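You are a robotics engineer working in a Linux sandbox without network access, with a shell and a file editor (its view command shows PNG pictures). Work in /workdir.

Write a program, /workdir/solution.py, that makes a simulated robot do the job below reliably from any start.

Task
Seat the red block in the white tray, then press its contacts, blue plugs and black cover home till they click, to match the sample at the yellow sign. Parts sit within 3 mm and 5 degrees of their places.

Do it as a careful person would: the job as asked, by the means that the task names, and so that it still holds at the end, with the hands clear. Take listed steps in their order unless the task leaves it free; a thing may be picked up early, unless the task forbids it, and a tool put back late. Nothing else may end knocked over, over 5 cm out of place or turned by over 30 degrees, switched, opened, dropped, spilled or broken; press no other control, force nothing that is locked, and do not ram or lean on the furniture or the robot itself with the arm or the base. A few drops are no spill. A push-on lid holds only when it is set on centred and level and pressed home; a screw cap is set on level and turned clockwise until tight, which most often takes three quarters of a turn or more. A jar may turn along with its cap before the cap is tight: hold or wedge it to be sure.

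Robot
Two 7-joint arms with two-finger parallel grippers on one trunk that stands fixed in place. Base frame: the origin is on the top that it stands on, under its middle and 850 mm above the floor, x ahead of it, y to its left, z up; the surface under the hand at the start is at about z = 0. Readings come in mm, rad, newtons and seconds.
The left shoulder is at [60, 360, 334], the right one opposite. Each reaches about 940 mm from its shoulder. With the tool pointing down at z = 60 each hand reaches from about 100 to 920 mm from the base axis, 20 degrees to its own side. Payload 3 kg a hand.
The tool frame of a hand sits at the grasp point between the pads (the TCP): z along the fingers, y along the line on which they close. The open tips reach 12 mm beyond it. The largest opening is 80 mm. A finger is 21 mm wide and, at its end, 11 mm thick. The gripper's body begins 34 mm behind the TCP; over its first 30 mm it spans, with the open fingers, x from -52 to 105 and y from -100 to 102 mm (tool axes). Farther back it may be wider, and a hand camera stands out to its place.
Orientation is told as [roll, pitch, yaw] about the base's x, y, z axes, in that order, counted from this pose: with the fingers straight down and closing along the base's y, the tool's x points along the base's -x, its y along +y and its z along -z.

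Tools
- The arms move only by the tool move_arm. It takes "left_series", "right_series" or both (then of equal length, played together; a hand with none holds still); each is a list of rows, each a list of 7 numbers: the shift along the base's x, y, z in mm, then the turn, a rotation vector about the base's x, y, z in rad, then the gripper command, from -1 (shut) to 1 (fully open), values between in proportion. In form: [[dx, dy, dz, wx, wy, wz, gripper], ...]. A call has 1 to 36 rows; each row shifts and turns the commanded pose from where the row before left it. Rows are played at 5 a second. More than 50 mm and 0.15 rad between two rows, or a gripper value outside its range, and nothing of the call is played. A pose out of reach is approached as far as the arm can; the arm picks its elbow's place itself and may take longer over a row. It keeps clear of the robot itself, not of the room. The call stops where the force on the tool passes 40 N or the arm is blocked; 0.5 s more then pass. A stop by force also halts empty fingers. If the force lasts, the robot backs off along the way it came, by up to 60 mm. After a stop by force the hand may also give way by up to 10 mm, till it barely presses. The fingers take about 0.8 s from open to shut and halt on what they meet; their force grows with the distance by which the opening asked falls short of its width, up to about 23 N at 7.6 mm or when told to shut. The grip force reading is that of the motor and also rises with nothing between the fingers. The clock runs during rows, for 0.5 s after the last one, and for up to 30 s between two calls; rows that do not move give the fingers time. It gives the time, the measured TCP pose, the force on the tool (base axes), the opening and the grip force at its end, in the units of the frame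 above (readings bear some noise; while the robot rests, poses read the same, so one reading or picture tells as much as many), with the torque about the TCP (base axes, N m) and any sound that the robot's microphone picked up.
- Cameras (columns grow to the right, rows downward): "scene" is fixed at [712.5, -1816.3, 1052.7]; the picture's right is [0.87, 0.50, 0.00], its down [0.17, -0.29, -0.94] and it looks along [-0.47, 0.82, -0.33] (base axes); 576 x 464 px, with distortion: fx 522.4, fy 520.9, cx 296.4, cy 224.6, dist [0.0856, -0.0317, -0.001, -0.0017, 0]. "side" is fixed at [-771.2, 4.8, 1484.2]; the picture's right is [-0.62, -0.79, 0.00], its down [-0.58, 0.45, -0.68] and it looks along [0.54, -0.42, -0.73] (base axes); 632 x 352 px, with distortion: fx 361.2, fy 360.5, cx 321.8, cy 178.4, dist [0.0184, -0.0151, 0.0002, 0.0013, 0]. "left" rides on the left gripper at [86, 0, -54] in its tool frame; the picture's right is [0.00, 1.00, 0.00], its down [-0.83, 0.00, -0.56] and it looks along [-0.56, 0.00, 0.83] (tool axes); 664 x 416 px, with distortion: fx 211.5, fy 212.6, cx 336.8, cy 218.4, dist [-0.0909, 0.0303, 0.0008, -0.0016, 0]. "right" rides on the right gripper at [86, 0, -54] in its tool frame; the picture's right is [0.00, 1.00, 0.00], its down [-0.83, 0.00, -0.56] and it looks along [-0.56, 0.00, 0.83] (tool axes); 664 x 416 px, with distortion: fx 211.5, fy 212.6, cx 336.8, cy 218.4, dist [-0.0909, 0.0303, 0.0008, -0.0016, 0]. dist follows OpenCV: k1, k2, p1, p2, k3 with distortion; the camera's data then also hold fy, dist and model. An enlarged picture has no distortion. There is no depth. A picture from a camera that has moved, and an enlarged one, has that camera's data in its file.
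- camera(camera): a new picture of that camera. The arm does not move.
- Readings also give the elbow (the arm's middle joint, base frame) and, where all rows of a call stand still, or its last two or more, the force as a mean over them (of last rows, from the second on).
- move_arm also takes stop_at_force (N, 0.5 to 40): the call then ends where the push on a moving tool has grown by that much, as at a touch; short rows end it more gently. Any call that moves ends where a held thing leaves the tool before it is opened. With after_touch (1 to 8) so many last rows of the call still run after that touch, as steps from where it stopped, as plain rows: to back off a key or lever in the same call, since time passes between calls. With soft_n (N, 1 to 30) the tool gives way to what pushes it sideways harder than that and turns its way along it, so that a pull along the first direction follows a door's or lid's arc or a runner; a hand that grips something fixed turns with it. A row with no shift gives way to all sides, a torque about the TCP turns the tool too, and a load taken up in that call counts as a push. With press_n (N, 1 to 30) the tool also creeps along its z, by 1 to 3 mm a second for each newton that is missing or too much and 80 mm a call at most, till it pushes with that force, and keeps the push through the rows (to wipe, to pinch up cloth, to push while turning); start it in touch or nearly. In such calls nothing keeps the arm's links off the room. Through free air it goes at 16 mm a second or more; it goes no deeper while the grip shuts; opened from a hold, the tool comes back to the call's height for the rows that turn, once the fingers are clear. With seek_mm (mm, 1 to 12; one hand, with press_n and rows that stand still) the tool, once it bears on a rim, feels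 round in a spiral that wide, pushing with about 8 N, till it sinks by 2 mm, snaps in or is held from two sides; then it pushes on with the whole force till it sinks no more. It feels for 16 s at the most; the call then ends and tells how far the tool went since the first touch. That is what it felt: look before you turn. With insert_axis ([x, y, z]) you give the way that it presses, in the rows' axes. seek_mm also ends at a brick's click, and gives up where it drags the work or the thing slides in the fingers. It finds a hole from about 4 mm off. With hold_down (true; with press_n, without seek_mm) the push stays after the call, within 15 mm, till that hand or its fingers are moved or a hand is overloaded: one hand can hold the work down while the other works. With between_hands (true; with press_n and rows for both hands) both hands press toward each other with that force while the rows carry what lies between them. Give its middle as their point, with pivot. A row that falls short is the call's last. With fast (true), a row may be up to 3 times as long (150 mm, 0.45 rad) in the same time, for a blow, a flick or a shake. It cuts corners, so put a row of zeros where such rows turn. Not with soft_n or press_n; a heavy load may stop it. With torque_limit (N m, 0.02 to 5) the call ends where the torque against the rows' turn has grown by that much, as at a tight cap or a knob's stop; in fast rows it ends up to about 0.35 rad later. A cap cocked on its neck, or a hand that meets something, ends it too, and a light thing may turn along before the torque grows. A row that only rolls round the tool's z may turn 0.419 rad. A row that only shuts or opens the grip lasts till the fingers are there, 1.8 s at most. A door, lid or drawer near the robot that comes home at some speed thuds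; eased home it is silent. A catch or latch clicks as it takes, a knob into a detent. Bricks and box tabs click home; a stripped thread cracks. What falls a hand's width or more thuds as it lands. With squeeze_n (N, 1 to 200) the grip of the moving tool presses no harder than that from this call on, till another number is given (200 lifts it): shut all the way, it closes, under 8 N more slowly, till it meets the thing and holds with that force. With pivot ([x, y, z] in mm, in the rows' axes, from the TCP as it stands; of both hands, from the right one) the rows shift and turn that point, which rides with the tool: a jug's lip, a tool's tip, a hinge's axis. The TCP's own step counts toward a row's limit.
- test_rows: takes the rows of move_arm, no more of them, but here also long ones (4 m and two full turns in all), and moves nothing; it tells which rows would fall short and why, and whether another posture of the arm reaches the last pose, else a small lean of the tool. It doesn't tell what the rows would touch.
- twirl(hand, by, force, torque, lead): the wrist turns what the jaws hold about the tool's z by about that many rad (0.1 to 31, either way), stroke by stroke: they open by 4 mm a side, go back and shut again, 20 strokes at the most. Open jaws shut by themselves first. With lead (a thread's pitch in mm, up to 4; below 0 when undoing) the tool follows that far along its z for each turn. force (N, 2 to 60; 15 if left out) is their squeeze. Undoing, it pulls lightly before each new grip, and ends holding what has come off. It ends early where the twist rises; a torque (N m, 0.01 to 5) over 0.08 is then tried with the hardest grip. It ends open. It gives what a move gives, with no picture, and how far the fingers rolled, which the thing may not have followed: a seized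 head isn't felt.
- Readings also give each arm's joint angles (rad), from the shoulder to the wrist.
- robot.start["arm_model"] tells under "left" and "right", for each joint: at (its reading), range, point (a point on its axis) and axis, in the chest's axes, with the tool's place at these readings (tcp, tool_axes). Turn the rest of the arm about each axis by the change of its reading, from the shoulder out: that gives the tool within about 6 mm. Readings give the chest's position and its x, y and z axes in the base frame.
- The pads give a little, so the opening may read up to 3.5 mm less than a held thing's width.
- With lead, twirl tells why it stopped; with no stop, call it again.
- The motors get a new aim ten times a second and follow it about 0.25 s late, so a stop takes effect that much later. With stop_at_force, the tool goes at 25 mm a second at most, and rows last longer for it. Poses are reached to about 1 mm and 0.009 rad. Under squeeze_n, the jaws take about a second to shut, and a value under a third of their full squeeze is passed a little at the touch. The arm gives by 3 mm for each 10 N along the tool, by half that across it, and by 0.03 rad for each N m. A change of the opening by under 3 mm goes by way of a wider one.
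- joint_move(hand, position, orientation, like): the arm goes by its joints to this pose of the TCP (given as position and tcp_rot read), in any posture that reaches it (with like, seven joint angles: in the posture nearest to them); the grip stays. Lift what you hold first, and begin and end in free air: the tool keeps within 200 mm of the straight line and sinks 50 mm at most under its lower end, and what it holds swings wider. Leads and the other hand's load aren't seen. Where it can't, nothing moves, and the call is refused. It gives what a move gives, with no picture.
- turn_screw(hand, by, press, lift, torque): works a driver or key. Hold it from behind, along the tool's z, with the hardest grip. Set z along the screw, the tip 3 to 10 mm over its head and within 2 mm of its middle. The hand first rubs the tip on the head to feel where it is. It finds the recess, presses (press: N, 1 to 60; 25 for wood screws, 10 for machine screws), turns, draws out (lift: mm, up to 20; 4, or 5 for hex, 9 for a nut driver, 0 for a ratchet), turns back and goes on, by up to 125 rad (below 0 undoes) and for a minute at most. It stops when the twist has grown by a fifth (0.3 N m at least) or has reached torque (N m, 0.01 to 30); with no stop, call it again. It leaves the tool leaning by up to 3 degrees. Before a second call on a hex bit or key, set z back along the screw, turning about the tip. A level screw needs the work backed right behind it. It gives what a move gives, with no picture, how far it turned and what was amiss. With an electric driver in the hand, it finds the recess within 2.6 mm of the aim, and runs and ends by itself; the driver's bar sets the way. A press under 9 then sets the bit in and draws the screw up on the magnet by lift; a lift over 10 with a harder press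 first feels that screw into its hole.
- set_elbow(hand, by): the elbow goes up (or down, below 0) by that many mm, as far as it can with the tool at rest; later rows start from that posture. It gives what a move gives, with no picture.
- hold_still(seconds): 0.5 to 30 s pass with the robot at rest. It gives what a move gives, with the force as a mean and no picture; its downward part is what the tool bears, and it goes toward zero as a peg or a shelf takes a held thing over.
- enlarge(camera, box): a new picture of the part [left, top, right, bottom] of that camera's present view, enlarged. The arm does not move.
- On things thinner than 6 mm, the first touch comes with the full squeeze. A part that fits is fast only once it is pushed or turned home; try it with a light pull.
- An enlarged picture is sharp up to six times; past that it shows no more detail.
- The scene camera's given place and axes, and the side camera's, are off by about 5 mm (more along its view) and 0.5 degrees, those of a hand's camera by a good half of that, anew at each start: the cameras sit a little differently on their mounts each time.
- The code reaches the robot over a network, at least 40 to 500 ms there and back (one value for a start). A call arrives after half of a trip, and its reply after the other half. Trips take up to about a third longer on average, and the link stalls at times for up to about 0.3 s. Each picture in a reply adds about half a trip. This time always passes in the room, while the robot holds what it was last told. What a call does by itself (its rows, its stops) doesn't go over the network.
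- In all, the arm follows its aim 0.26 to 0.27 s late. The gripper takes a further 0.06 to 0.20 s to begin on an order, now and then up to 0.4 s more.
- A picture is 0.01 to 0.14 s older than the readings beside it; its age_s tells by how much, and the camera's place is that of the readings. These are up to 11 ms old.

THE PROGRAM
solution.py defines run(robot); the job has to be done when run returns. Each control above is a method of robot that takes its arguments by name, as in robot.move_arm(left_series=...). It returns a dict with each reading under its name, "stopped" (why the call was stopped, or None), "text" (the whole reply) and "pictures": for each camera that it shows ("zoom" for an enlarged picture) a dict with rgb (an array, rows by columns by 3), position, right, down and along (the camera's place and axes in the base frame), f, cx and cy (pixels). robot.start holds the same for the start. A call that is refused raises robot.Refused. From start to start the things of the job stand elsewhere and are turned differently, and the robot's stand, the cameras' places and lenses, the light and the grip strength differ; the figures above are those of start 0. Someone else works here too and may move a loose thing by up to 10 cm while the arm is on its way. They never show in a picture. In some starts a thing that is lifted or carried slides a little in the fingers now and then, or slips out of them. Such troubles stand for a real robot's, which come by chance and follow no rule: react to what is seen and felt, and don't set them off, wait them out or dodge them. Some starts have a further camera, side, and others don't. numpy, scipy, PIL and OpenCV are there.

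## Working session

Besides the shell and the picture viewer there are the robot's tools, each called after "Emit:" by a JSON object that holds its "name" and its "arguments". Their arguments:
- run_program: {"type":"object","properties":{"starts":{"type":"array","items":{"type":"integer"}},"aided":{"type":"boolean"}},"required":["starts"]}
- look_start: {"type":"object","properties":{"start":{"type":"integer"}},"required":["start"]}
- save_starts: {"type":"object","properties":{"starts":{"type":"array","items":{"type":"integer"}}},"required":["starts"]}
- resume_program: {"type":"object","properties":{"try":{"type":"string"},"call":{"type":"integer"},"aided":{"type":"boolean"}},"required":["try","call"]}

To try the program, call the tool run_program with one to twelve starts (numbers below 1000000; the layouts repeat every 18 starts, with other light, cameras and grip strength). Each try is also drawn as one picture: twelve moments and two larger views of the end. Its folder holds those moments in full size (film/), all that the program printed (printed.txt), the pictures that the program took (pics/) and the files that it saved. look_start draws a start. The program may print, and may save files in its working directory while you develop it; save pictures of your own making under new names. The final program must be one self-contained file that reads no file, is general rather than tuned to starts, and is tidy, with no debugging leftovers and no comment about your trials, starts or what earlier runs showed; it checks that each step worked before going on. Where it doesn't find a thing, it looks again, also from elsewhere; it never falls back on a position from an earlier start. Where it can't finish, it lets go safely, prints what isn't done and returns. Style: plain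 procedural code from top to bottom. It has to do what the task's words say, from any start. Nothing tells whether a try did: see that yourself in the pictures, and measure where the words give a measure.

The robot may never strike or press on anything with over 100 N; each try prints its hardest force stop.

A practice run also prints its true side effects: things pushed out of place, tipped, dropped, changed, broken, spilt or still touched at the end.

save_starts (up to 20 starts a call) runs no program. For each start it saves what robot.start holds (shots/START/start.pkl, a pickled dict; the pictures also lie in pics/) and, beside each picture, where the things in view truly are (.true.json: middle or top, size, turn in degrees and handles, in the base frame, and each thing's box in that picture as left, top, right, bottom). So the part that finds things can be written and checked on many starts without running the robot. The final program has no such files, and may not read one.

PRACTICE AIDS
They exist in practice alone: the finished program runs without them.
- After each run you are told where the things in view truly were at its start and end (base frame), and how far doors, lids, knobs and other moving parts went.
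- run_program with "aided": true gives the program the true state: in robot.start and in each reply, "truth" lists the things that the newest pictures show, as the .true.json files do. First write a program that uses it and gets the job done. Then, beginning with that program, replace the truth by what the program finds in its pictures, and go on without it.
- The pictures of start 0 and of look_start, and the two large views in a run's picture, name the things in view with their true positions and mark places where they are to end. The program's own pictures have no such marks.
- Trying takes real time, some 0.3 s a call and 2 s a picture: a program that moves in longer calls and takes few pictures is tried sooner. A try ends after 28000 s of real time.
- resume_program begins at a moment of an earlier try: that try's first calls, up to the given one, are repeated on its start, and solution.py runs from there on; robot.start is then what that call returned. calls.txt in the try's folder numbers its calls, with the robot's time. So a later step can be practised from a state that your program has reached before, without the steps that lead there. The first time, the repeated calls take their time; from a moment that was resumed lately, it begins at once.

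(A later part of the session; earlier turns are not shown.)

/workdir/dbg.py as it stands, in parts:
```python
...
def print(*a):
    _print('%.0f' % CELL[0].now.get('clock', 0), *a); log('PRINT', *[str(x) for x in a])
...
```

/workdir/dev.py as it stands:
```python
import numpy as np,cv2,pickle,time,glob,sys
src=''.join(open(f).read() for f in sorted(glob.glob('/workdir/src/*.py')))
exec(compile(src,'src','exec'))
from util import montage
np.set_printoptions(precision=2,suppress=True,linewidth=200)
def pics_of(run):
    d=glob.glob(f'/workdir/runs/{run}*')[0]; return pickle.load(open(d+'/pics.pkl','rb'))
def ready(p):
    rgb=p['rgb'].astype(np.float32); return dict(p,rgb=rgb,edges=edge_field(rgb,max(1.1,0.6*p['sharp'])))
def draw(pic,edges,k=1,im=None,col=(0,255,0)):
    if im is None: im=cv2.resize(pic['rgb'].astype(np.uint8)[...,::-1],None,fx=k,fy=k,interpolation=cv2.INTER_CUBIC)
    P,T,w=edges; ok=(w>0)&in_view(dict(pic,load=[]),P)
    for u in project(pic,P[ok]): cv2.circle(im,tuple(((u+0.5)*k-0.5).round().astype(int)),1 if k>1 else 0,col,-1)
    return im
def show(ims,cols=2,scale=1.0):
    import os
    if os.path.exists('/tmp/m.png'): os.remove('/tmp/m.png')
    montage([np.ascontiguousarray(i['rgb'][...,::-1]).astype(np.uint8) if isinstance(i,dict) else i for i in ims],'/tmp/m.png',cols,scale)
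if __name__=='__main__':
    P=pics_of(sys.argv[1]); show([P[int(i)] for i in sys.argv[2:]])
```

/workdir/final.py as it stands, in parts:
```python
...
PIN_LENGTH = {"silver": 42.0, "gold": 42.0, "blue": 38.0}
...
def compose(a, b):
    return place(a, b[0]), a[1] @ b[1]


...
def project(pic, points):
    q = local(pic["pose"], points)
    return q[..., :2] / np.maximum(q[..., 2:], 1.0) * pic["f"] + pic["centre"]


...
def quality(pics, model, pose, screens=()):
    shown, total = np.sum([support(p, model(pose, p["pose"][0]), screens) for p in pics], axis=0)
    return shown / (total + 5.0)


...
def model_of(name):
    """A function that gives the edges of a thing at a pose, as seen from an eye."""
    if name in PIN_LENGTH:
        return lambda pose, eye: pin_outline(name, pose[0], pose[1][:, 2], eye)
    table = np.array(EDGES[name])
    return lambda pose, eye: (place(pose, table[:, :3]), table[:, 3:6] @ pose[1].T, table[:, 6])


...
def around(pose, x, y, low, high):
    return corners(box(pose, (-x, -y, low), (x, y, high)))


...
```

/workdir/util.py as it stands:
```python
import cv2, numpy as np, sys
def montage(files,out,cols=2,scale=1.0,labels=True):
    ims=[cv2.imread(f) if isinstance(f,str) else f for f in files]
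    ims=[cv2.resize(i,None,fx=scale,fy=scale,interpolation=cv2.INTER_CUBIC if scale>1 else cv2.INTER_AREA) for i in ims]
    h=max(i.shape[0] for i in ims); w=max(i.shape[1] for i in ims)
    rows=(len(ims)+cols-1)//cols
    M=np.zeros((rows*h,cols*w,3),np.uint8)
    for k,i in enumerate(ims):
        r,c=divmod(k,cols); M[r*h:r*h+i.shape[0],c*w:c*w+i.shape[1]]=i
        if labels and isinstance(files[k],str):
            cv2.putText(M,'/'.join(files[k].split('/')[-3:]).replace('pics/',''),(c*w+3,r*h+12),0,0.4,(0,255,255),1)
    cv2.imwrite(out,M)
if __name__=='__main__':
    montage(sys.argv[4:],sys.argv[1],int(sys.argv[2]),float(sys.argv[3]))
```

Emit:
{"name": "run_program", "arguments": {"starts": [0,3,4,15], "aided": true}}

```text
start 0: the program ran to its end; ended at 388 s after 588 calls; force stops 0; side effects: pressed on press with the arm or base; picture: runs/014_start0/film.png
truly, at the start (base frame, mm): white tray middle [415.0, 71.0, 12.0], turned -27.0 degrees; red block middle [563.0, -60.0, 12.0], turned -141.0 degrees; silver contact middle [505.0, -178.0, 21.0], turned 174.0 degrees; gold contact middle [323.0, -94.0, 21.0], turned 111.0 degrees; silver contact middle [414.0, -81.0, 25.0], turned 135.0 degrees; silver contact middle [478.0, -161.0, 21.0], turned 143.0 degrees; silver contact middle [401.0, -129.0, 21.0], turned 100.0 degrees; black cover middle [306.0, 226.0, 10.0], turned -55.0 degrees; hopper lid middle [539.0, -470.0, 140.0], turned to -0.0 degrees (shut 0.0, open 112.0); backlight button middle [653.0, -455.0, 34.0], slid to -0.0 (shut 0.0, open 4.0); straight pin middle [451.0, -572.0, 110.0], turned 21.0 degrees; straight pin middle [439.0, -568.0, 110.0], turned 63.0 degrees; straight pin middle [430.0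, -572.0, 110.0], turned 72.0 degrees; straight pin middle [423.0, -571.0, 110.0], turned 73.0 degrees; straight pin middle [434.0, -581.0, 110.0], turned -177.0 degrees; straight pin middle [434.0, -584.0, 110.0], turned -180.0 degrees
truly, at the end (base frame, mm): white tray middle [415.0, 71.0, 12.0], turned -27.0 degrees; red block middle [415.0, 71.0, 27.0], turned -27.0 degrees; silver contact middle [421.0, 54.0, 44.0], turned -154.0 degrees; gold contact middle [398.0, 65.0, 44.0], turned 133.0 degrees; silver contact middle [414.0, -81.0, 25.0], turned 135.0 degrees; blue plug middle [254.0, 2.0, 19.0], turned -114.0 degrees; blue plug middle [207.0, 88.0, 19.0], turned 80.0 degrees; silver contact middle [376.0, 77.0, 44.0], turned 164.0 degrees; silver contact middle [410.0, 88.0, 44.0], turned 105.0 degrees; gold contact middle [254.0, 98.0, 21.0], turned -19.0 degrees; black cover middle [306.0, 226.0, 10.0], turned -55.0 degrees; hopper lid middle [539.0, -470.0, 140.0], turned to -0.0 degrees (shut 0.0, open 112.0); backlight button middle [653.0, -455.0, 34.0], slid to -0.0 (shut 0.0, open 4.0)
truly, parts that move: hopper lid turns from 0 (shut) to 112 (open) degrees: -0 at the start, -0 to -0 on the way, -0 at the end; backlight button slides from 0 (shut) to 4 (open) mm: -0 at the start, -0 to -0 on the way, -0 at the end
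254 silver pin 7: there is no room to take it
270 silver pin 7: there is no room to take it
292 silver pin 7: there is no room to take it
313 silver pin 7: there is no room to take it
328 silver pin 7: there is no room to take it
378 silver pin 7: there is no room to take it
388 Not done: silver pin 7, gold pin 8, blue pin 4, blue pin 5, cover
real 821 cpu 143 pics 55 clicks 4

start 3: the program crashed; ended at 466 s after 281 calls; force stops 0; side effects: none; picture: runs/014_start3/film.png
truly, at the start (base frame, mm): white tray middle [448.0, 63.0, 12.0], turned 141.0 degrees; red block middle [569.0, -93.0, 12.0], turned 81.0 degrees; silver contact middle [371.0, -142.0, 21.0], turned 174.0 degrees; gold contact middle [504.0, -35.0, 21.0], turned -54.0 degrees; silver contact middle [454.0, -44.0, 21.0], turned -135.0 degrees; blue plug middle [290.0, 56.0, 19.0], turned -87.0 degrees; blue plug middle [333.0, 198.0, 19.0], turned 163.0 degrees; silver contact middle [407.0, -162.0, 21.0], turned 88.0 degrees; silver contact middle [222.0, -30.0, 21.0], turned -116.0 degrees; gold contact middle [373.0, -80.0, 24.0], turned -155.0 degrees; black cover middle [348.0, 129.0, 10.0], turned -135.0 degrees; hopper lid middle [539.0, -470.0, 140.0], turned to -0.0 degrees (shut 0.0, open 112.0); backlight button middle [653.0, -455.0, 34.0], slid to -0.0 (shut 0.0, open 4.0); contact rack middle [397.0, -72.0, 10.0], turned 138.0 degrees
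truly, at the end (base frame, mm): white tray middle [448.0, 63.0, 12.0], turned 141.0 degrees; red block middle [448.0, 64.0, 27.0], turned 141.0 degrees; silver contact middle [446.0, 81.0, 44.0], turned -175.0 degrees; gold contact middle [465.0, 66.0, 44.0], turned -44.0 degrees; silver contact middle [430.0, 62.0, 44.0], turned -85.0 degrees; blue plug middle [426.0, 97.0, 42.0], turned -140.0 degrees; blue plug middle [470.0, 31.0, 42.0], turned 124.0 degrees; silver contact middle [485.0, 50.0, 44.0], turned 93.0 degrees; silver contact middle [450.0, 46.0, 44.0], turned 117.0 degrees; gold contact middle [411.0, 77.0, 44.0], turned -148.0 degrees; black cover middle [448.0, 64.0, 41.0], turned -39.0 degrees; contact rack middle [397.0, -72.0, 10.0], turned 138.0 degrees
truly, parts that move: hopper lid turns from 0 (shut) to 112 (open) degrees: -0 at the start, -0 to -0 on the way, -0 at the end; backlight button slides from 0 (shut) to 4 (open) mm: -0 at the start, -0 to -0 on the way, -0 at the end
288 silver pin 7: it did not go into its hole
315 silver pin 7: it did not go into its hole
424 cover: there is no room to take it
real 790 cpu 105 pics 68 clicks 8
Traceback (most recent call last):
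  File "solution.py", line 1478, in run
    try: _run(robot)
         ~~~~^^^^^^^
  File "solution.py", line 1413, in run
    while steps and persist(cell, *steps[0]):
                    ~~~~~~~^^^^^^^^^^^^^^^^^
  File "solution.py", line 1386, in persist
    step(cell, *arguments)
    ~~~~^^^^^^^^^^^^^^^^^^
  File "solution.py", line 1442, in g
    r = f(*a, **k)
  File "solution.py", line 1358, in seat_cover
    height = press(cell, cell.hand, compose(seat, flat_pose(x, 0, SIZE["cover"][2], 0)), 38.0, 30.0)
  File "solution.py", line 1306, in press
    for _, tool, _ in sorted(options, key=lambda option: strain(hand, option[2])):
        ^^^^^^^^^^
ValueError: too many values to unpack (expected 3)

start 4: the program ran to its end; ended at 178 s after 113 calls; force stops 0; side effects: none; picture: runs/014_start4/film.png
truly, at the start (base frame, mm): white tray middle [350.0, -232.0, 12.0], turned 167.0 degrees; red block middle [346.0, -447.0, 12.0], turned 77.0 degrees; silver contact middle [250.0, -343.0, 21.0], turned -62.0 degrees; gold contact middle [149.0, -70.0, 21.0], turned 9.0 degrees; silver contact middle [394.0, -351.0, 21.0], turned -26.0 degrees; blue plug middle [194.0, -92.0, 19.0], turned 66.0 degrees; blue plug middle [170.0, -12.0, 19.0], turned -164.0 degrees; silver contact middle [176.0, -261.0, 21.0], turned 126.0 degrees; silver contact middle [183.0, -163.0, 6.0], turned -94.0 degrees; gold contact middle [267.0, -115.0, 21.0], turned 86.0 degrees; black cover middle [362.0, -63.0, 10.0], turned 27.0 degrees; backlight button middle [140.0, -683.0, 34.0], slid to -0.0 (shut 0.0, open 4.0)
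truly, at the end (base frame, mm): white tray middle [350.0, -232.0, 12.0], turned 168.0 degrees; red block middle [362.0, -452.0, 12.0], turned 168.0 degrees; silver contact middle [250.0, -343.0, 21.0], turned -62.0 degrees; gold contact middle [149.0, -70.0, 21.0], turned 9.0 degrees; silver contact middle [394.0, -351.0, 21.0], turned -26.0 degrees; blue plug middle [194.0, -92.0, 19.0], turned 66.0 degrees; blue plug middle [170.0, -12.0, 19.0], turned -164.0 degrees; silver contact middle [176.0, -261.0, 21.0], turned 126.0 degrees; silver contact middle [183.0, -163.0, 6.0], turned -94.0 degrees; gold contact middle [267.0, -115.0, 21.0], turned 86.0 degrees; black cover middle [362.0, -63.0, 10.0], turned 27.0 degrees; hand press lever middle [444.0, 865.0, 278.0], turned to -0.0 degrees (shut 0.0, open 72.0); hopper lid middle [49.0, -613.0, 140.0], turned to -0.0 degrees (shut 0.0, open 112.0); backlight button middle [140.0, -683.0, 34.0], slid to -0.0 (shut 0.0, open 4.0)
truly, parts that move: backlight button slides from 0 (shut) to 4 (open) mm: -0 at the start, -0 to -0 on the way, -0 at the end; hand press lever turns from 0 (shut) to 72 (open) degrees: -0 at the start, -0 to -0 on the way, -0 at the end; hopper lid turns from 0 (shut) to 112 (open) degrees: -0 at the start, -0 to -0 on the way, -0 at the end
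83 block: there is no room to take it
91 block: there is no room to take it
125 block: it did not go into the pocket
138 block: it did not go into the pocket
152 block: it did not go into the pocket
166 block: it did not go into the pocket
178 Not done: block, silver pin 1, gold pin 2, silver pin 3, silver pin 6, silver pin 7, gold pin 8, blue pin 4, blue pin 5, cover
real 325 cpu 63 pics 27 clicks 0

start 15: the program ran to its end; ended at 741 s after 615 calls; force stops 0; side effects: none; picture: runs/014_start15/film.png
truly, at the start (base frame, mm): white tray middle [456.0, 52.0, 12.0], turned 140.0 degrees; red block middle [578.0, -87.0, 12.0], turned -147.0 degrees; silver contact middle [461.0, -178.0, 21.0], turned -90.0 degrees; gold contact middle [289.0, -31.0, 6.0], turned 125.0 degrees; silver contact middle [545.0, -36.0, 21.0], turned 41.0 degrees; blue plug middle [319.0, -58.0, 19.0], turned -55.0 degrees; blue plug middle [225.0, 68.0, 19.0], turned 147.0 degrees; silver contact middle [391.0, -59.0, 25.0], turned 135.0 degrees; silver contact middle [322.0, 98.0, 21.0], turned -61.0 degrees; gold contact middle [483.0, -68.0, 21.0], turned -89.0 degrees; black cover middle [345.0, 172.0, 10.0], turned -59.0 degrees; contact rack middle [357.0, -25.0, 10.0], turned 135.0 degrees; hopper lid middle [539.0, -470.0, 140.0], turned to -0.0 degrees (shut 0.0, open 112.0); backlight button middle [653.0, -455.0, 34.0], slid to -0.0 (shut 0.0, open 4.0)
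truly, at the end (base frame, mm): white tray middle [456.0, 52.0, 12.0], turned 140.0 degrees; red block middle [456.0, 51.0, 27.0], turned 140.0 degrees; silver contact middle [457.0, 33.0, 44.0], turned -146.0 degrees; gold contact middle [289.0, -31.0, 6.0], turned 125.0 degrees; silver contact middle [492.0, 37.0, 44.0], turned 62.0 degrees; blue plug middle [319.0, -58.0, 19.0], turned -55.0 degrees; blue plug middle [225.0, 68.0, 19.0], turned 147.0 degrees; silver contact middle [391.0, -59.0, 25.0], turned 135.0 degrees; silver contact middle [454.0, 69.0, 44.0], turned -71.0 degrees; gold contact middle [473.0, 53.0, 44.0], turned 5.0 degrees; black cover middle [345.0, 172.0, 10.0], turned -59.0 degrees; hopper lid middle [539.0, -470.0, 140.0], turned to -0.0 degrees (shut 0.0, open 112.0); backlight button middle [653.0, -455.0, 34.0], slid to -0.0 (shut 0.0, open 4.0)
truly, parts that move: hopper lid turns from 0 (shut) to 112 (open) degrees: -0 at the start, -0 to -0 on the way, -0 at the end; backlight button slides from 0 (shut) to 4 (open) mm: -0 at the start, -0 to -0 on the way, -0 at the end
217 silver pin 6: it did not go into its hole
414 silver pin 7: there is no room to take it
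687 silver pin 7: there is no room to take it
696 silver pin 7: there is no room to take it
708 silver pin 7: there is no room to take it
719 silver pin 7: there is no room to take it
731 silver pin 7: there is no room to take it
741 Not done: silver pin 7, gold pin 8, blue pin 4, blue pin 5, cover
real 1325 cpu 316 pics 133 clicks 4
```

```bash
cd /workdir; grep -v "photo\|play" runs/014_start0/trace.txt | cut -c1-190 | sed -n '/== seat_pin 6/,$p' | awk 'NR<14 || /==|PRINT|calib/' | head -50; grep -c noway runs/014_start0/trace.txt; grep "play l" runs/014_start0/trace.txt | cut -c1-200 | head -20
```

```text
 206.2 == seat_pin 6 silver real 373 cpu 64
 210.1  find_pins [pic35,pic36] g[253.8  98.   20.6   0.5]:0.79 b[206.5  86.9  19.5   0.5]:0.73 b[213.4  77.   19.5   2.5]:0.19 s[255.6  87.7  19.8   1.7]:0.19 s[206.9 102.9   5.7  93.4]:0.1
 210.1 == survey real 385 cpu 68
 220.2   noway r <444.6 137.7 297.8|55.6 33.0 0.0> strain 1.01
 221.7  find_part [pic37,pic38,pic39,pic40] block <415.6 70.3 14.5|-26.5 0.0 0.0> 0.67
 221.7  find_part [pic37,pic38,pic39,pic40] cover <306.0 225.1 -0.6|125.6 0.0 0.0> 0.76
 221.7  find_part [pic37,pic38,pic39,pic40] rack <358.0 -25.4 -0.5|135.0 0.0 -0.0> 0.74
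 221.7  find_pins [pic37,pic38,pic39,pic40] b[254.5   0.5  19.1   1. ]:0.70 b[206.9  85.6  19.4   0.8]:0.70 g[253.5  96.9  21.    1.7]:0.60 s[ 98.6 292.3   5.   93.8]:0.33 s[220.9  77.4  21.
 221.7   noway r <156.5 277.3 126.4|78.6 0.0 0.0> strain 0.41
 221.7   noway r <38.9 301.0 126.4|78.6 0.0 0.0> strain 0.48
 221.7   noway r <50.3 256.2 126.4|123.6 0.0 0.0> strain 0.29
 221.7   noway r <97.7 289.1 126.4|78.6 0.0 0.0> strain 0.43
 221.7   noway r <150.2 322.7 126.4|123.6 0.0 0.0> strain 0.60
 254.4 PRINT silver pin 7: there is no room to take it
 254.4 == seat_pin 6 silver real 474 cpu 97
 270.3 PRINT silver pin 7: there is no room to take it
 270.3 == seat_pin 6 silver real 531 cpu 104
 292.0 PRINT silver pin 7: there is no room to take it
 292.0 == seat_pin 6 silver real 601 cpu 111
 313.0 PRINT silver pin 7: there is no room to take it
 313.0 == seat_pin 6 silver real 641 cpu 117
 328.3 PRINT silver pin 7: there is no room to take it
 328.3 == seat_pin 6 silver real 680 cpu 123
 377.8 PRINT silver pin 7: there is no room to take it
 387.9 PRINT Not done: silver pin 7, gold pin 8, blue pin 4, blue pin 5, cover
388
   2.8   play l 11  <348.0 580.1 399.1|-7.8 -0.2 0.1> err [-2.   0.1 -0.9] F [ 0.1 -0.2  0.3] w 80.00 
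```

View /workdir/runs/014_start0/film.png

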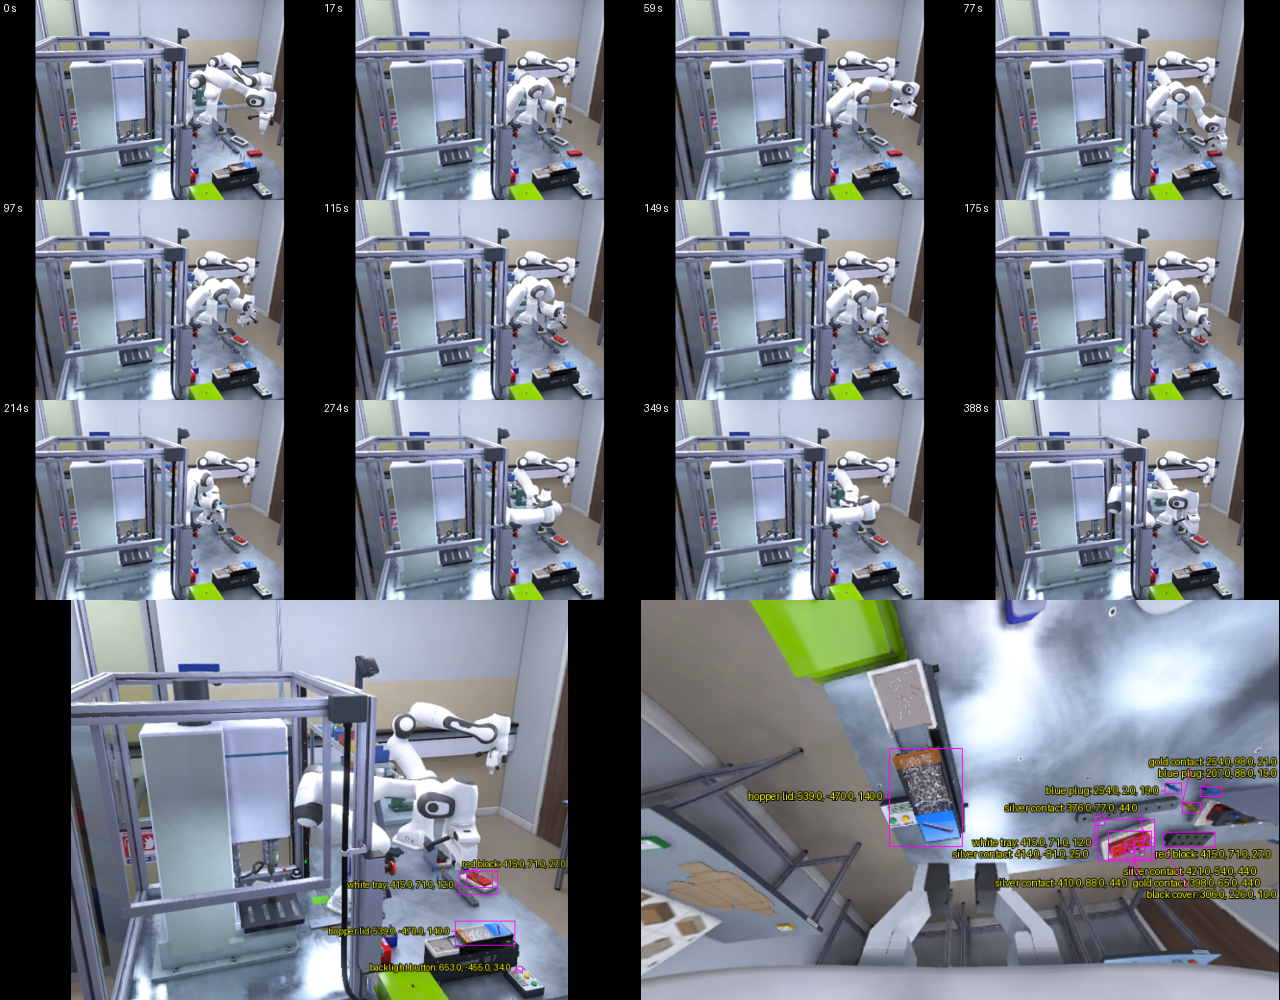

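```bash
cd /workdir; grep -v "photo\|noway" runs/014_start0/trace.txt | cut -c1-250 | awk '$1>221' | head -30; grep find_pins runs/014_start0/trace.txt | head -1 | cut -c1-700; grep find_pins runs/014_start15/trace.txt | head -1 | cut -c1-700;  grep -v "photo\|noway" runs/014_start15/trace.txt | cut -c1-200 | awk '$1>670' | head -12
```

```text
 221.7   play r 3  <280.7 82.9 322.7|55.5 8.7 0.0> err [-2.1 -0.4 -1.7] F [-0.4 -0.8 -0.7] w 13.20 
 221.7  find_part [pic37,pic38,pic39,pic40] block <415.6 70.3 14.5|-26.5 0.0 0.0> 0.67
 221.7  find_part [pic37,pic38,pic39,pic40] cover <306.0 225.1 -0.6|125.6 0.0 0.0> 0.76
 221.7  find_part [pic37,pic38,pic39,pic40] rack <358.0 -25.4 -0.5|135.0 0.0 -0.0> 0.74
 221.7  find_pins [pic37,pic38,pic39,pic40] b[254.5   0.5  19.1   1. ]:0.70 b[206.9  85.6  19.4   0.8]:0.70 g[253.5  96.9  21.    1.7]:0.60 s[ 98.6 292.3   5.   93.8]:0.33 s[220.9  77.4  21.2   2.4]:0.24 s[265.5  87.7  21.1   3.4]:0.21 s[87.1 32.3 21
 251.0   play r 6  <217.2 214.1 126.9|33.9 0.1 0.1> err [-0.5 -1.6  0.5] F [-0.8  0.6 -0.5] w 13.20 
 254.4   play r 6  <238.6 321.7 127.4|78.8 0.4 0.2> err [ 1.6 -0.6  1. ] F [ 0.3 -0.2  0.3] w 13.20 
 254.4  find_pins [pic41,pic42] s[ 91.  285.5   5.1  95. ]:0.44 s[ 67.3 260.3  21.6   3.6]:0.22 s[ 75.9 269.4  20.8   4.1]:0.25
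 254.4 PRINT silver pin 7: there is no room to take it
 254.4 == seat_pin 6 silver real 474 cpu 97
 259.9   play r 5  <223.0 236.5 126.6|45.8 -0.4 0.0> err [-0.4  1.   0.1] F [0.2 0.1 0.6] w 13.20 
 270.3   play r 13  <164.4 299.6 158.5|133.2 -19.3 0.8> err [ 2.9 -0.6 -0.9] F [ 1.5 -0.2 -0.8] w 13.20 
 270.3  find_pins [pic43,pic44] s[ 88.1 287.1  -0.1  98.7]:0.40 s[ 43.3 264.8   8.1  89.6]:0.25 s[ 81.3 282.7   7.4  92.8]:0.11 s[ 48.6 263.   21.2   4.1]:0.13 s[ 69.1 259.3  22.8   4.7]:0.16
 270.3 PRINT silver pin 7: there is no room to take it
 270.3 == seat_pin 6 silver real 531 cpu 104
 278.9   play r 12  <224.0 245.6 120.4|49.5 0.0 0.0> err [ 0.2 -1.2 -0.9] F [-0.1  0.9 -0.1] w 13.20 
 292.0   play r 25  <190.0 205.4 120.4|-129.8 0.1 -0.2> err [ 0.2 -0.2 -0.9] F [-0.2 -0.9  0.1] w 13.20 
 292.0  find_pins [pic45,pic46] s[ 86.9 286.5  -0.4  98.2]:0.41 s[ 68.9 269.5   2.1  97.4]:0.12 s[ 67.6 260.8  21.9   1.7]:0.20 s[ 46.5 284.4  20.2   6.1]:0.16 s[ 62.1 279.5  20.    5.5]:0.11 s[ 77.5 284.4  19.8   1.4]:0.12 s[ 50.5 263.1  20.2   3.2]
 292.0 PRINT silver pin 7: there is no room to take it
 292.0 == seat_pin 6 silver real 601 cpu 111
 305.7   play r 23  <228.4 272.8 120.3|60.4 -0.1 -0.1> err [ 0.6  0.1 -0.7] F [-0.2  0.3  0.6] w 13.20 
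 313.0   play r 25  <202.6 225.5 119.9|-119.1 0.1 0.0> err [ 0.4 -0.3 -1.1] F [-0.1  0.5 -0.4] w 13.20 
 313.0  find_pins [pic47,pic48] s[ 85.6 286.4  -0.5  99.4]:0.42 s[ 82.1 284.2   8.3  93.5]:0.33 s[ 47.6 278.3   6.   96.4]:0.27 s[ 85.6 279.1  21.1   0.2]:0.22 s[ 73.8 262.2  21.3   4.5]:0.13 s[ 55.3 262.2  21.2   2.3]:0.17
 313.0 PRINT silver pin 7: there is no room to take it
 313.0 == seat_pin 6 silver real 641 cpu 117
 319.1   play r 9  <94.9 144.9 121.8|-152.7 -0.2 0.0> err [-0.1  0.2  1. ] F [0.1 0.4 0.3] w 13.20 
 328.3   play r 7  <193.2 193.6 120.3|-152.6 -0.3 0.1> err [ 0.5 -1.5 -0.5] F [-0.1 -0.1  0.2] w 13.20 
 328.3  find_pins [pic49,pic50] s[ 48.7 289.4   4.7  98. ]:0.42 s[ 84.8 286.6  -1.8  97.7]:0.38 s[ 78.2 271.1   5.2  93.3]:0.25 s[ 53.9 270.3  22.2   3.5]:0.17 s[ 77.8 283.1  20.8   3.5]:0.16
 328.3 PRINT silver pin 7: there is no room to take it
 328.3 == seat_pin 6 silver real 680 cpu 123
  33.9  find_pins [pic5,pic6,pic7,pic8] b[253.8   0.4  18.7   0.1]:0.71 b[206.2  85.7  19.    0.6]:0.69 g[323.6 -95.4  20.7   0.9]:0.67 g[253.6  96.5  21.    1.9]:0.59 s[ 479.2 -160.9   20.7    0.8]:0.45 s[ 402.  -129.5   20.7    0.5]:0.39 s[ 506.8 -178.8   20.7    2. ]:0.37 b[198.4  88.1   6.5  93.4]:0.22 s[222.4  83.1  20.9   1.2]:0.23 s[ 393.6 -105.4   21.2    3.2]:0.21 s[ 505.9 -191.6    4.9   92.9]:0.19 s[262.6  87.1  21.    3. ]:0.17 s[390.8 -89.5  21.    2.6]:0.18 s[274.9 185.   21.1   4. ]:0.17 s[264.    3.6  21.4   2.9]:0.15 s[86.5 32.6 21.1  0.8]:0.16 s[252.8 207.7  21.3   0.4]:0.15 s[105.4  60.1   2.9  95.3]:0.15 s[414.6 -82.1  23.9   1.4]:0.12 s[231.5 -52.3   3.2  93.1]:0.11
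  33.9  find_pins [pic5,pic6,pic7,pic8] b[226.5  68.   19.    0.8]:0.70 b[319.8 -58.8  18.7   0.7]:0.69 g[484.3 -69.4  20.7   1.4]:0.69 g[290.  -31.2   3.3  93.7]:0.55 s[544.8 -36.   21.    0.6]:0.45 s[323.   96.   20.2   1.3]:0.42 s[ 461.5 -179.1   20.4    0.5]:0.40 s[ 466.9 -192.5    3.4   93.4]:0.14 s[99.4 30.6 20.9  3.2]:0.16 s[391.9 -59.3  23.5   0.3]:0.16 s[489.3 -78.1   7.   92. ]:0.10 s[299.  -18.7  20.8   1.1]:0.16 s[131.2  26.9  21.    2.2]:0.14 s[276.6 182.9  20.9   1.2]:0.14 s[113.6  31.8  20.9   2.7]:0.15 s[218.9 -46.4   4.7  93.9]:0.12 s[320.2  85.7  21.    2.1]:0.11 s[473.4 -73.9  20.7   0.7]:0.11 s[306.   66.8  21.    1.5]:0.11 s[ 451.7 -170.4   21.     1.1]:0.11 s[229.1  54.
 679.4   play r 10  <119.1 107.6 123.1|47.7 0.0 -0.1> err [-0.5  0.7  1.3] F [-0.7  0.3  0.1] w 12.40 
 687.4   play r 24  <32.9 113.6 122.6|-132.1 0.1 0.1> err [ 0.1 -1.3  0.8] F [-0.1 -0.6  0. ] w 12.40 
 687.4  find_pins [pic123,pic124] s[-13.7 153.8  -0.   99.5]:0.37
 687.4 PRINT silver pin 7: there is no room to take it
 687.4 == seat_pin 6 silver real 1230 cpu 300
 690.6   play r 1  <36.5 120.1 121.4|-127.5 0.2 0.0> err [-0.  -0.3  0.4] F [ 0.2 -0.4 -0.4] w 23.70 
 695.8   play r 18  <46.7 158.5 121.0|97.4 0.1 0.0> err [ 0.7  0.2 -0. ] F [ 0.8 -0.4  0. ] w 23.70 
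 695.8  find_pins [pic125,pic126] s[ -2.1 165.4   3.5  93.4]:0.41 s[-54.4 195.3   4.6  90.7]:0.38 s[ 25.1 189.9   5.6  93. ]:0.29 s[ 20.5 195.2  19.9   2.5]:0.12 s[  7.9 190.2  21.5   3.3]:0.14 s[-11.
 695.8 PRINT silver pin 7: there is no room to take it
 695.8 == seat_pin 6 silver real 1250 cpu 305
 702.8   play r 6  <46.5 129.1 125.9|57.7 -0.1 0.0> err [ 0.1 -1.2  1.4] F [-0.2  0.  -0.3] w 23.70 
 707.8   play r 12  <42.9 138.0 125.2|147.9 0.1 0.1> err [-0.2  1.6  0.7] F [-0.4 -0.2  0.2] w 23.70 
```

```bash
cd /workdir; grep -v "photo" runs/014_start4/trace.txt | cut -c1-200 | sed -n '/== seat_block/,$p' | head -52
```

```text
  74.0 == seat_block real 130 cpu 37
  80.6   play r 18  <477.2 -501.0 145.1|44.4 -0.1 0.1> err [-0.3 -0.7 -0.1] F [-0.7 -0.6  0.4] w 79.60 
  82.8   play r 7  <401.4 -576.2 144.6|-1.0 -0.2 -0.0> err [ 0.4  0.6 -0.6] F [ 0.2 -0.3  0.9] w 79.60 
  82.8  best_part [pic12,pic13] block <346.0 -447.4 -0.3|77.4 -0.0 -0.0> 0.82
  82.8  find_pins [pic12,pic13] s[ 397.2 -383.4   20.7    4.9]:0.22 s[ 375.6 -468.     7.3   87.9]:0.17 s[ 282.4 -387.    20.9    1. ]:0.16 s[ 399.1 -398.3   20.8    2.7]:0.15 s[ 316.8 -503.2    5.9  
  82.8 PRINT block: there is no room to take it
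  82.8 == seat_block real 145 cpu 41
  88.2   play r 3  <432.4 -558.8 147.4|14.3 0.0 -0.1> err [0.3 0.6 0.8] F [-1.1  0.2 -0.1] w 79.60 
  91.2   play r 7  <485.7 -465.7 148.5|59.1 0.1 0.0> err [-0.4 -0.   1.9] F [-0.3 -0.1  1.2] w 79.60 
  91.2  best_part [pic14,pic15] block <345.8 -447.7 -0.4|77.5 -0.0 -0.0> 0.86
  91.2  find_pins [pic14,pic15] s[ 391.8 -391.9   20.5    1.6]:0.19 s[ 377.8 -464.1    4.9   92.2]:0.19 s[ 398.9 -381.6   21.3    2.6]:0.16 s[ 402.8 -397.5   21.     2.7]:0.13 s[ 379.3 -386.9   20.6  
  91.2 PRINT block: there is no room to take it
  91.2 == seat_block real 158 cpu 46
  96.3   play r 1  <484.7 -474.0 147.1|56.1 0.1 0.0> err [0.2 0.2 0.6] F [-0.8  0.   0.7] w 79.60 
  97.7   play r 3  <392.1 -484.6 146.0|56.2 -0.1 -0.1> err [-0.8  0.1 -0.5] F [-0.8  0.7 -0.7] w 79.60 
  97.7  best_part [pic16,pic17] block <346.6 -448.2 0.7|77.4 -0.0 -0.0> 0.83
  97.7  find_pins [pic16,pic17] s[ 402.4 -401.2   20.7    2.8]:0.20 s[ 399.5 -386.    21.2    1.6]:0.11 s[ 380.9 -446.7    4.9   94.1]:0.15 s[ 296.7 -398.7   21.3    1.4]:0.14 s[ 384.9 -393.2   20.9  
 103.0   play r 6  <340.4 -478.9 61.5|77.2 -14.9 0.1> err [ 0.7  0.  -0.5] F [0.2 0.  1.5] w 68.20 
 103.0  grasp block <346.6 -448.2 0.7|77.4 -0.0 -0.0> [right,<341.4 -471.6 25.5|77.4 -15.0 -0.0>] 68
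 105.3   play r 5 4.0 <341.1 -470.8 24.9|77.2 -14.9 0.1> err [-0.4  0.2 -0.6] F [ 0.4 -0.1  0.5] w 68.20 
 107.1   play r 1  <341.0 -470.8 24.7|77.2 -14.8 0.0> err [-0.4  0.1 -0.5] F [-0.1 -0.7  1.5] w 49.70 
 107.1  closed <-16.6 -0.0 30.5|-0.0 14.9 -0.0> 49.70
 111.1   play r 16  <329.8 -226.6 108.1|167.9 -15.2 0.0> err [-0.3 -0.2  0.5] F [ 0.3  0.  -1.6] w 49.70 
 111.1  base pic19 <350.9 -232.1 -1.6|167.9 -0.0 -0.0> 0.90
 113.1   play r 2  <374.0 -236.6 88.9|167.7 -15.2 0.0> err [-0.2  0.6  0.3] F [ 0.   0.6 -1.9] w 49.70 
 113.1  held pic20 (6, 12, 20) True <-16.3 -0.1 18.7|0.1 27.3 -0.1> 0.38
 119.3   play r 7 5.0 <373.0 -237.0 44.3|167.8 -25.3 0.1> err [-0.4  0.   8.8] F [-0.2 -1.3  1.1] w 49.70 ['stopped in row 7 (right hand): the force on the tool changed by as muc']
 119.3  lower 8.78
 120.5   play r 13 7.0 <373.3 -237.1 44.4|167.8 -25.6 0.0> err [-0.1 -0.1 24.7] F [-0.3 -0.2  0.7] w 49.70 ['stopped in row 3 (right hand): the force on the tool changed by as muc']
 120.5  lower 21.88
 121.5   play r 2 5.0 <372.5 -236.9 44.5|167.8 -26.1 -0.1> err [-0.9  0.1  9. ] F [ 0.8 -1.1  0.7] w 49.70 ['stopped in row 2 (right hand): the force on the tool changed by as muc']
 121.5  lower 8.98
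 122.5   play r 13 7.0 <372.7 -237.0 44.7|167.9 -26.7 0.0> err [-0.7  0.  25. ] F [-0.4  0.3  1.5] w 49.70 ['stopped in row 2 (right hand): the force on the tool changed by as muc']
 122.5  lower 22.18
 123.5   play r 2 5.0 <372.7 -237.0 44.7|168.0 -26.7 0.0> err [-0.7  0.   9.2] F [-0.3 -0.5  1.2] w 49.70 ['stopped in row 2 (right hand): the force on the tool changed by as muc']
 123.5  lower 9.18
 124.6   play r 13 7.0 <374.1 -237.2 44.9|168.0 -27.0 -0.1> err [ 0.7 -0.2 25.2] F [ 0.2 -0.5  0.7] w 49.70 ['stopped in row 3 (right hand): the force on the tool changed by as muc']
 124.6  lower 22.38
 124.6 PRINT block: it did not go into the pocket
 124.6 == seat_block real 225 cpu 54
 126.9   play r 4  <329.3 -227.2 91.2|167.9 -27.4 0.1> err [-0.1  0.5 -0.3] F [ 0.7  0.5 -1.5] w 49.70 
 126.9  base pic21 <350.9 -231.9 -1.5|168.0 -0.0 -0.0> 0.89
 128.3   play r 2  <374.6 -237.5 71.6|168.1 -27.6 -0.1> err [ 1.1 -0.8 -1. ] F [-0.1 -0.1 -1.7] w 49.70 
 128.3  held pic22 (6, 12, 20) True <-19.9 -0.1 22.4|0.1 24.3 -0.3> 0.54
 132.4   play r 5 5.0 <375.9 -236.9 51.3|168.3 -25.6 -0.7> err [-1.8  0.8 12.6] F [ 0.1  0.3 -1.5] w 49.70 ['stopped in row 5 (right hand): the force on the tool changed by as muc']
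 132.4  lower 12.57
 133.6   play r 15 7.0 <376.4 -237.3 50.3|168.2 -25.1 -0.5> err [-1.3  0.4 27.4] F [-0.2 -0.5 -1.2] w 49.70 ['stopped in row 3 (right hand): the force on the tool changed by as muc']
 133.6  lower 24.57
 134.6   play r 2 5.0 <375.6 -237.8 50.4|168.4 -24.8 -0.4> err [-2.1 -0.1 11.7] F [ 0.1 -0.5 -2. ] w 49.70 ['stopped in row 2 (right hand): the force on the tool changed by as muc']
 134.6  lower 11.67
 136.1   play r 14 7.0 <376.3 -237.8 44.0|168.2 -24.3 -0.1> err [-1.4 -0.1 21.1] F [ 0.2 -0.3 -1.9] w 49.70 ['stopped in row 5 (right hand): the force on the tool changed by as muc']
 136.1  lower 18.27
```

```bash
cd /workdir; cat > t6.py <<'EOF'
from dev import *
A=pics_of('014_start4'); B=pics_of('014_start0'); C=pics_of('014_start15')
show([A[19],A[20],B[42],B[6]],2)
EOF
python3 t6.py; grep -v "photo" runs/014_start3/trace.txt | cut -c1-200 | sed -n '/== seat_pin 6/,/== seat_pin 7/p' | grep -v find_pins | cut -c1-150| head -40
```

```text
 246.7 == seat_pin 6 silver real 407 cpu 64
 249.0   play r 2  <408.9 -6.7 141.6|44.0 -0.1 0.3> err [ 0.1 -2.1  0.3] F [ 0.1 -0.3  0.2] w 12.60 
 251.6   play r 3  <489.8 -91.0 140.7|43.6 0.2 0.1> err [-2.1  0.1 -0.6] F [-0.1 -0.4  0. ] w 12.60 
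 258.5   play r 5  <454.3 -40.9 62.4|44.7 0.0 -0.1> err [-0.   2.6  0.4] F [-0.6  0.8  0. ] w 21.70 
 258.5  grasp silver <452.7 -44.1 -1.2|-0.0 1.7 -0.6> [right,<453.5 -43.8 32.7|45.0 -0.0 -0.0>] 22
 261.2   play r 4 4.0 <453.6 -42.9 33.3|45.2 0.1 -0.1> err [0.4 0.8 0.6] F [-0.1 -0.1  0.1] w 21.70 
 262.6   play r 1  <453.5 -42.9 33.2|45.1 0.1 -0.1> err [0.1 0.5 0.2] F [-0.6  0.1 -0.1] w 6.90 
 262.6  closed <0.9 -0.0 33.9|0.0 -0.1 0.0> 6.90
 265.8   play r 8  <429.8 62.2 110.7|81.0 0.3 0.3> err [-0.2 -0.3 -1. ] F [ 0.2  0.1 -0.5] w 6.90 
 265.8  base pic38 <448.0 63.9 13.9|141.4 -0.0 0.0> 0.76
 265.8  held pic38 (0, 12, 0) True <0.9 0.5 32.8|0.0 -0.1 0.4> 0.44
 268.8   play r 5 4.0 <431.2 61.7 73.8|80.9 0.2 0.3> err [-0.1 -1.1 -0.9] F [-0.3  0.8  0.3] w 6.90 
 268.8  lower -0.88
 271.0   play r 7 3.5 <431.1 62.5 67.2|80.9 0.3 0.3> err [-0.2 -0.3  2.5] F [ 0.  -0.5  0. ] w 6.90 ['stopped in row 6 (right hand): the force on the 
 271.0  lower 2.52
 272.0   play r 1  <431.2 62.1 83.7|80.9 0.2 0.2> err [ 0.1 -0.4  1.5] F [0.3 0.  0.5] w 6.90 
 272.0  held pic39 (9, 1, 28) True <8.4 0.7 31.3|0.1 16.2 0.9> 0.30
 274.7   play r 3 4.0 <431.9 62.0 74.8|81.0 -16.3 0.9> err [0.4 0.8 0.5] F [0.6 0.7 0.4] w 6.90 
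 274.7  lower 0.49
 276.6   play r 7 3.5 <432.3 61.8 71.4|81.0 -16.2 0.9> err [0.8 0.6 7.1] F [-0.3 -0.7  0. ] w 6.90 ['stopped in row 5 (right hand): the force on the t
 276.6  lower 7.09
 277.6   play r 1  <431.6 62.0 85.6|81.0 -16.2 0.9> err [-0.7  0.2 -0.8] F [ 0.3  0.2 -0.4] w 6.90 
 277.6  held pic40 (9, 1, 28) True <2.5 0.5 34.4|-0.0 8.2 0.7> 0.39
 279.9   play r 2 4.0 <431.6 62.0 77.3|81.0 -8.3 0.9> err [0.2 0.1 1.1] F [0.  0.1 0.4] w 6.90 
 279.9  lower 1.06
 281.9   play r 7 3.5 <431.6 62.3 71.7|81.0 -8.4 0.9> err [0.2 0.4 5.5] F [ 0.3 -0.3  0.3] w 6.90 ['stopped in row 6 (right hand): the force on the to
 281.9  lower 5.46
 283.0   play r 1  <430.4 61.7 86.1|80.9 -8.4 0.9> err [-1.2 -0.6 -0.6] F [-0.7 -0.8 -0.9] w 6.90 
 283.0  held pic41 (9, 1, 28) True <-0.3 0.6 34.7|-0.1 2.3 1.0> 0.41
 285.3   play r 2 4.0 <431.5 58.3 77.0|81.0 -2.2 0.7> err [0.5 0.6 0.4] F [-0.1  0.1 -0.4] w 6.90 
 285.3  lower 0.43
 287.4   play r 7 3.5 <430.7 57.9 72.2|80.9 -2.2 0.7> err [-0.3  0.2  5.6] F [-0.2  1.  -0.6] w 6.90 ['stopped in row 6 (right hand): the force on the
 287.4  lower 5.63
 288.4   play r 1  <430.6 56.6 86.8|80.9 -2.1 1.1> err [-0.1 -1.3 -0.4] F [-0.8 -0.9  0.7] w 6.90 
 288.4  held pic42 (9, 1, 28) True <5.2 0.5 34.9|0.2 17.8 0.7> 0.36
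 288.4 PRINT silver pin 7: it did not go into its hole
 288.4 == seat_pin 6 silver real 497 cpu 72
 292.0   play r 5  <431.2 62.8 110.4|96.3 0.0 0.6> err [ 0.2 -0.2 -0.3] F [ 0.7  0.  -0.4] w 6.90 
 292.0  base pic43 <447.8 63.7 13.9|141.3 -0.0 0.0> 0.81
 292.0  held pic43 (0, 12, 0) True <0.9 0.6 32.9|0.0 -0.1 0.3> 0.47
```

View /tmp/m.png

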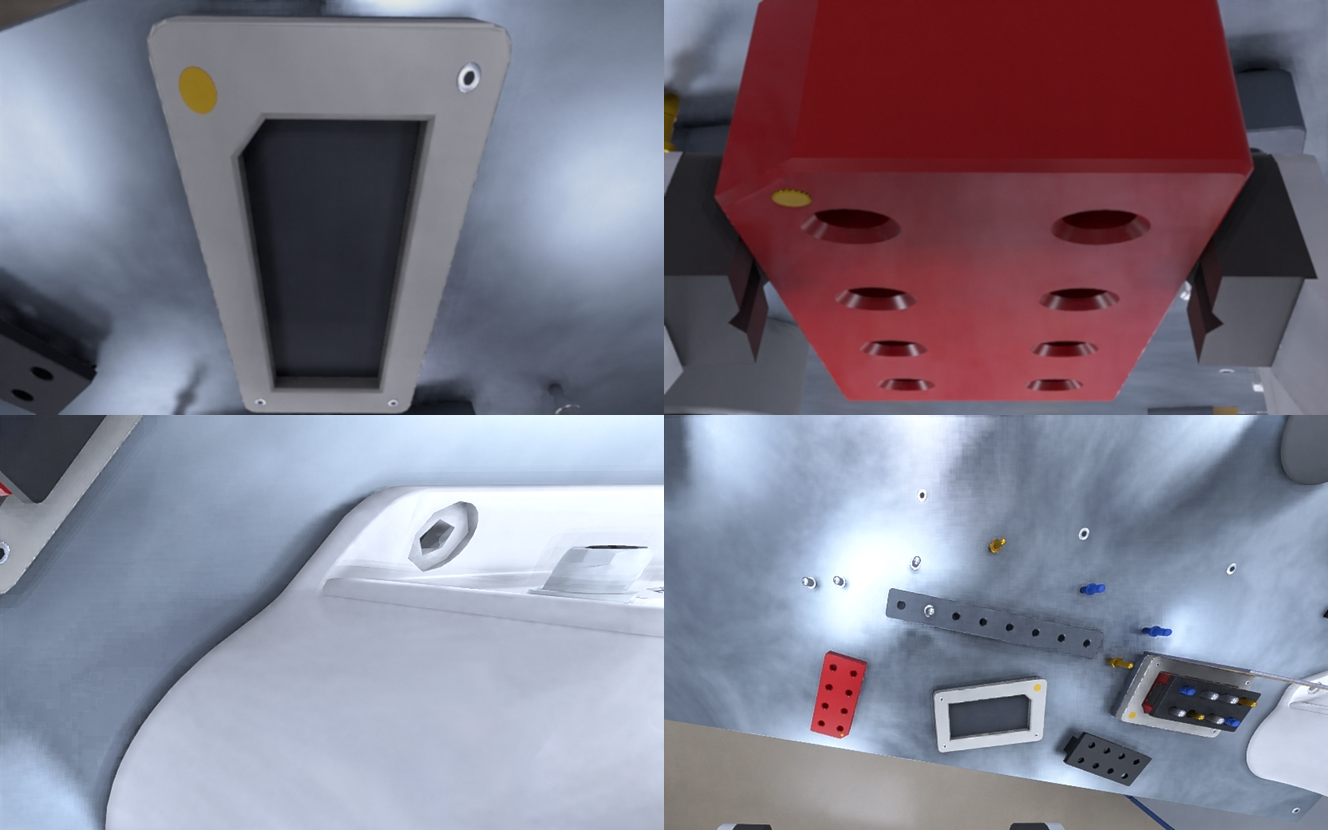

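```bash
cd /workdir; cat > t3.py <<'EOF'
from dev import *
P=pics_of('014_start3'); ims=[]
ids=[i for i,p in enumerate(P) if p['state']['load'] and p['state']['load']['right']['name'] in PIN_LENGTH]; print(ids)
for i in (ids[0],ids[1],38,43,ids[-1]):
    p=ready(P[i]); L=p['state']['load']['right']; name=L['name']; W=compose(p['tool'],L['pose'])
    uv=project(p,around(W,8,8,-3,46)); lo=uv.min(0).astype(int); hi=uv.max(0).astype(int); k=int(700/(hi[1]-lo[1])+.5)
    cut=lambda im:im[max(lo[1],0)*k:hi[1]*k,lo[0]*k:hi[0]*k]
    print(i,name,L['pose'][0],quality([dict(p,load=[])],model_of(name),W))
    ims+=[cut(draw(p,model_of(name)(W,p['pose'][0]),k))]
show(ims,5)
EOF
python3 t3.py; grep "calib" runs/014*/trace.txt; grep "s\[ *39[0-9]\.[0-9]* *-[56][0-9]" runs/014_start15/trace.txt | cut -c1-200 | tail -4
```

```text
[21, 25, 29, 33, 34, 38, 39, 40, 41, 42, 43, 44, 45, 46, 47, 48, 52, 56, 60]
21 silver [-0.5   0.   34.23] 0.5776540156348161
25 gold [ 0.17 -0.   34.1 ] 0.5361986510434861
38 silver [ 0.9  -0.   33.86] 0.09424524139891441
43 silver [ 0.91  0.49 32.8 ] 0.43089088383874125
60 blue [ 0.46  0.   33.77] 0.47895692115698396
runs/014_start0/trace.txt:  22.5 calib right <1.1 4.1 1.0|-0.0 0.2 0.2> <415.5 70.8 -0.1|-26.6 0.0 0.0>
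runs/014_start15/trace.txt:  22.7 calib right <-0.2 0.7 -7.1|0.1 -0.2 -0.0> <456.3 51.6 -0.1|139.5 0.0 0.0>
runs/014_start3/trace.txt:  27.2 calib right <-1.5 1.9 -2.9|0.1 -0.3 0.3> <447.5 63.2 -0.6|141.1 0.0 0.0>
runs/014_start4/trace.txt:  31.7 calib right <0.4 -1.7 1.3|-0.2 0.5 -0.0> <350.7 -232.4 0.2|167.8 0.0 0.0>
 325.7  find_pins [pic54,pic55] s[366.1 -70.    6.7  90. ]:0.29 s[391.4 -59.5  25.5   0.2]:0.14
 447.7  find_pins [pic78,pic79,pic80,pic81] b[319.6 -58.6  18.4   0.2]:0.71 b[226.2  67.8  18.5   0.7]:0.68 g[289.4 -32.1   3.7  97.8]:0.57 s[315.5 -48.5  21.1   2.5]:0.19 s[239.   60.6  21.    2.3]:0
 486.9  find_pins [pic84,pic85,pic86,pic87] b[226.4  68.1  18.6   0.3]:0.72 b[319.7 -58.5  18.5   0.5]:0.68 g[289.6 -31.9   4.6  98.4]:0.58 s[239.7  58.5  21.1   2.2]:0.23 s[318.9 -48.9  21.4   1.3]:0
 620.6  find_pins [pic111,pic112,pic113] b[319.5 -58.7  18.9   1. ]:0.72 g[289.9 -32.1   7.3  96.4]:0.63 s[409.9  19.    5.7  93.7]:0.23 s[384.1  38.7   8.8  90.7]:0.17 s[245.  -38.6   2.9  94.8]:0.18
```

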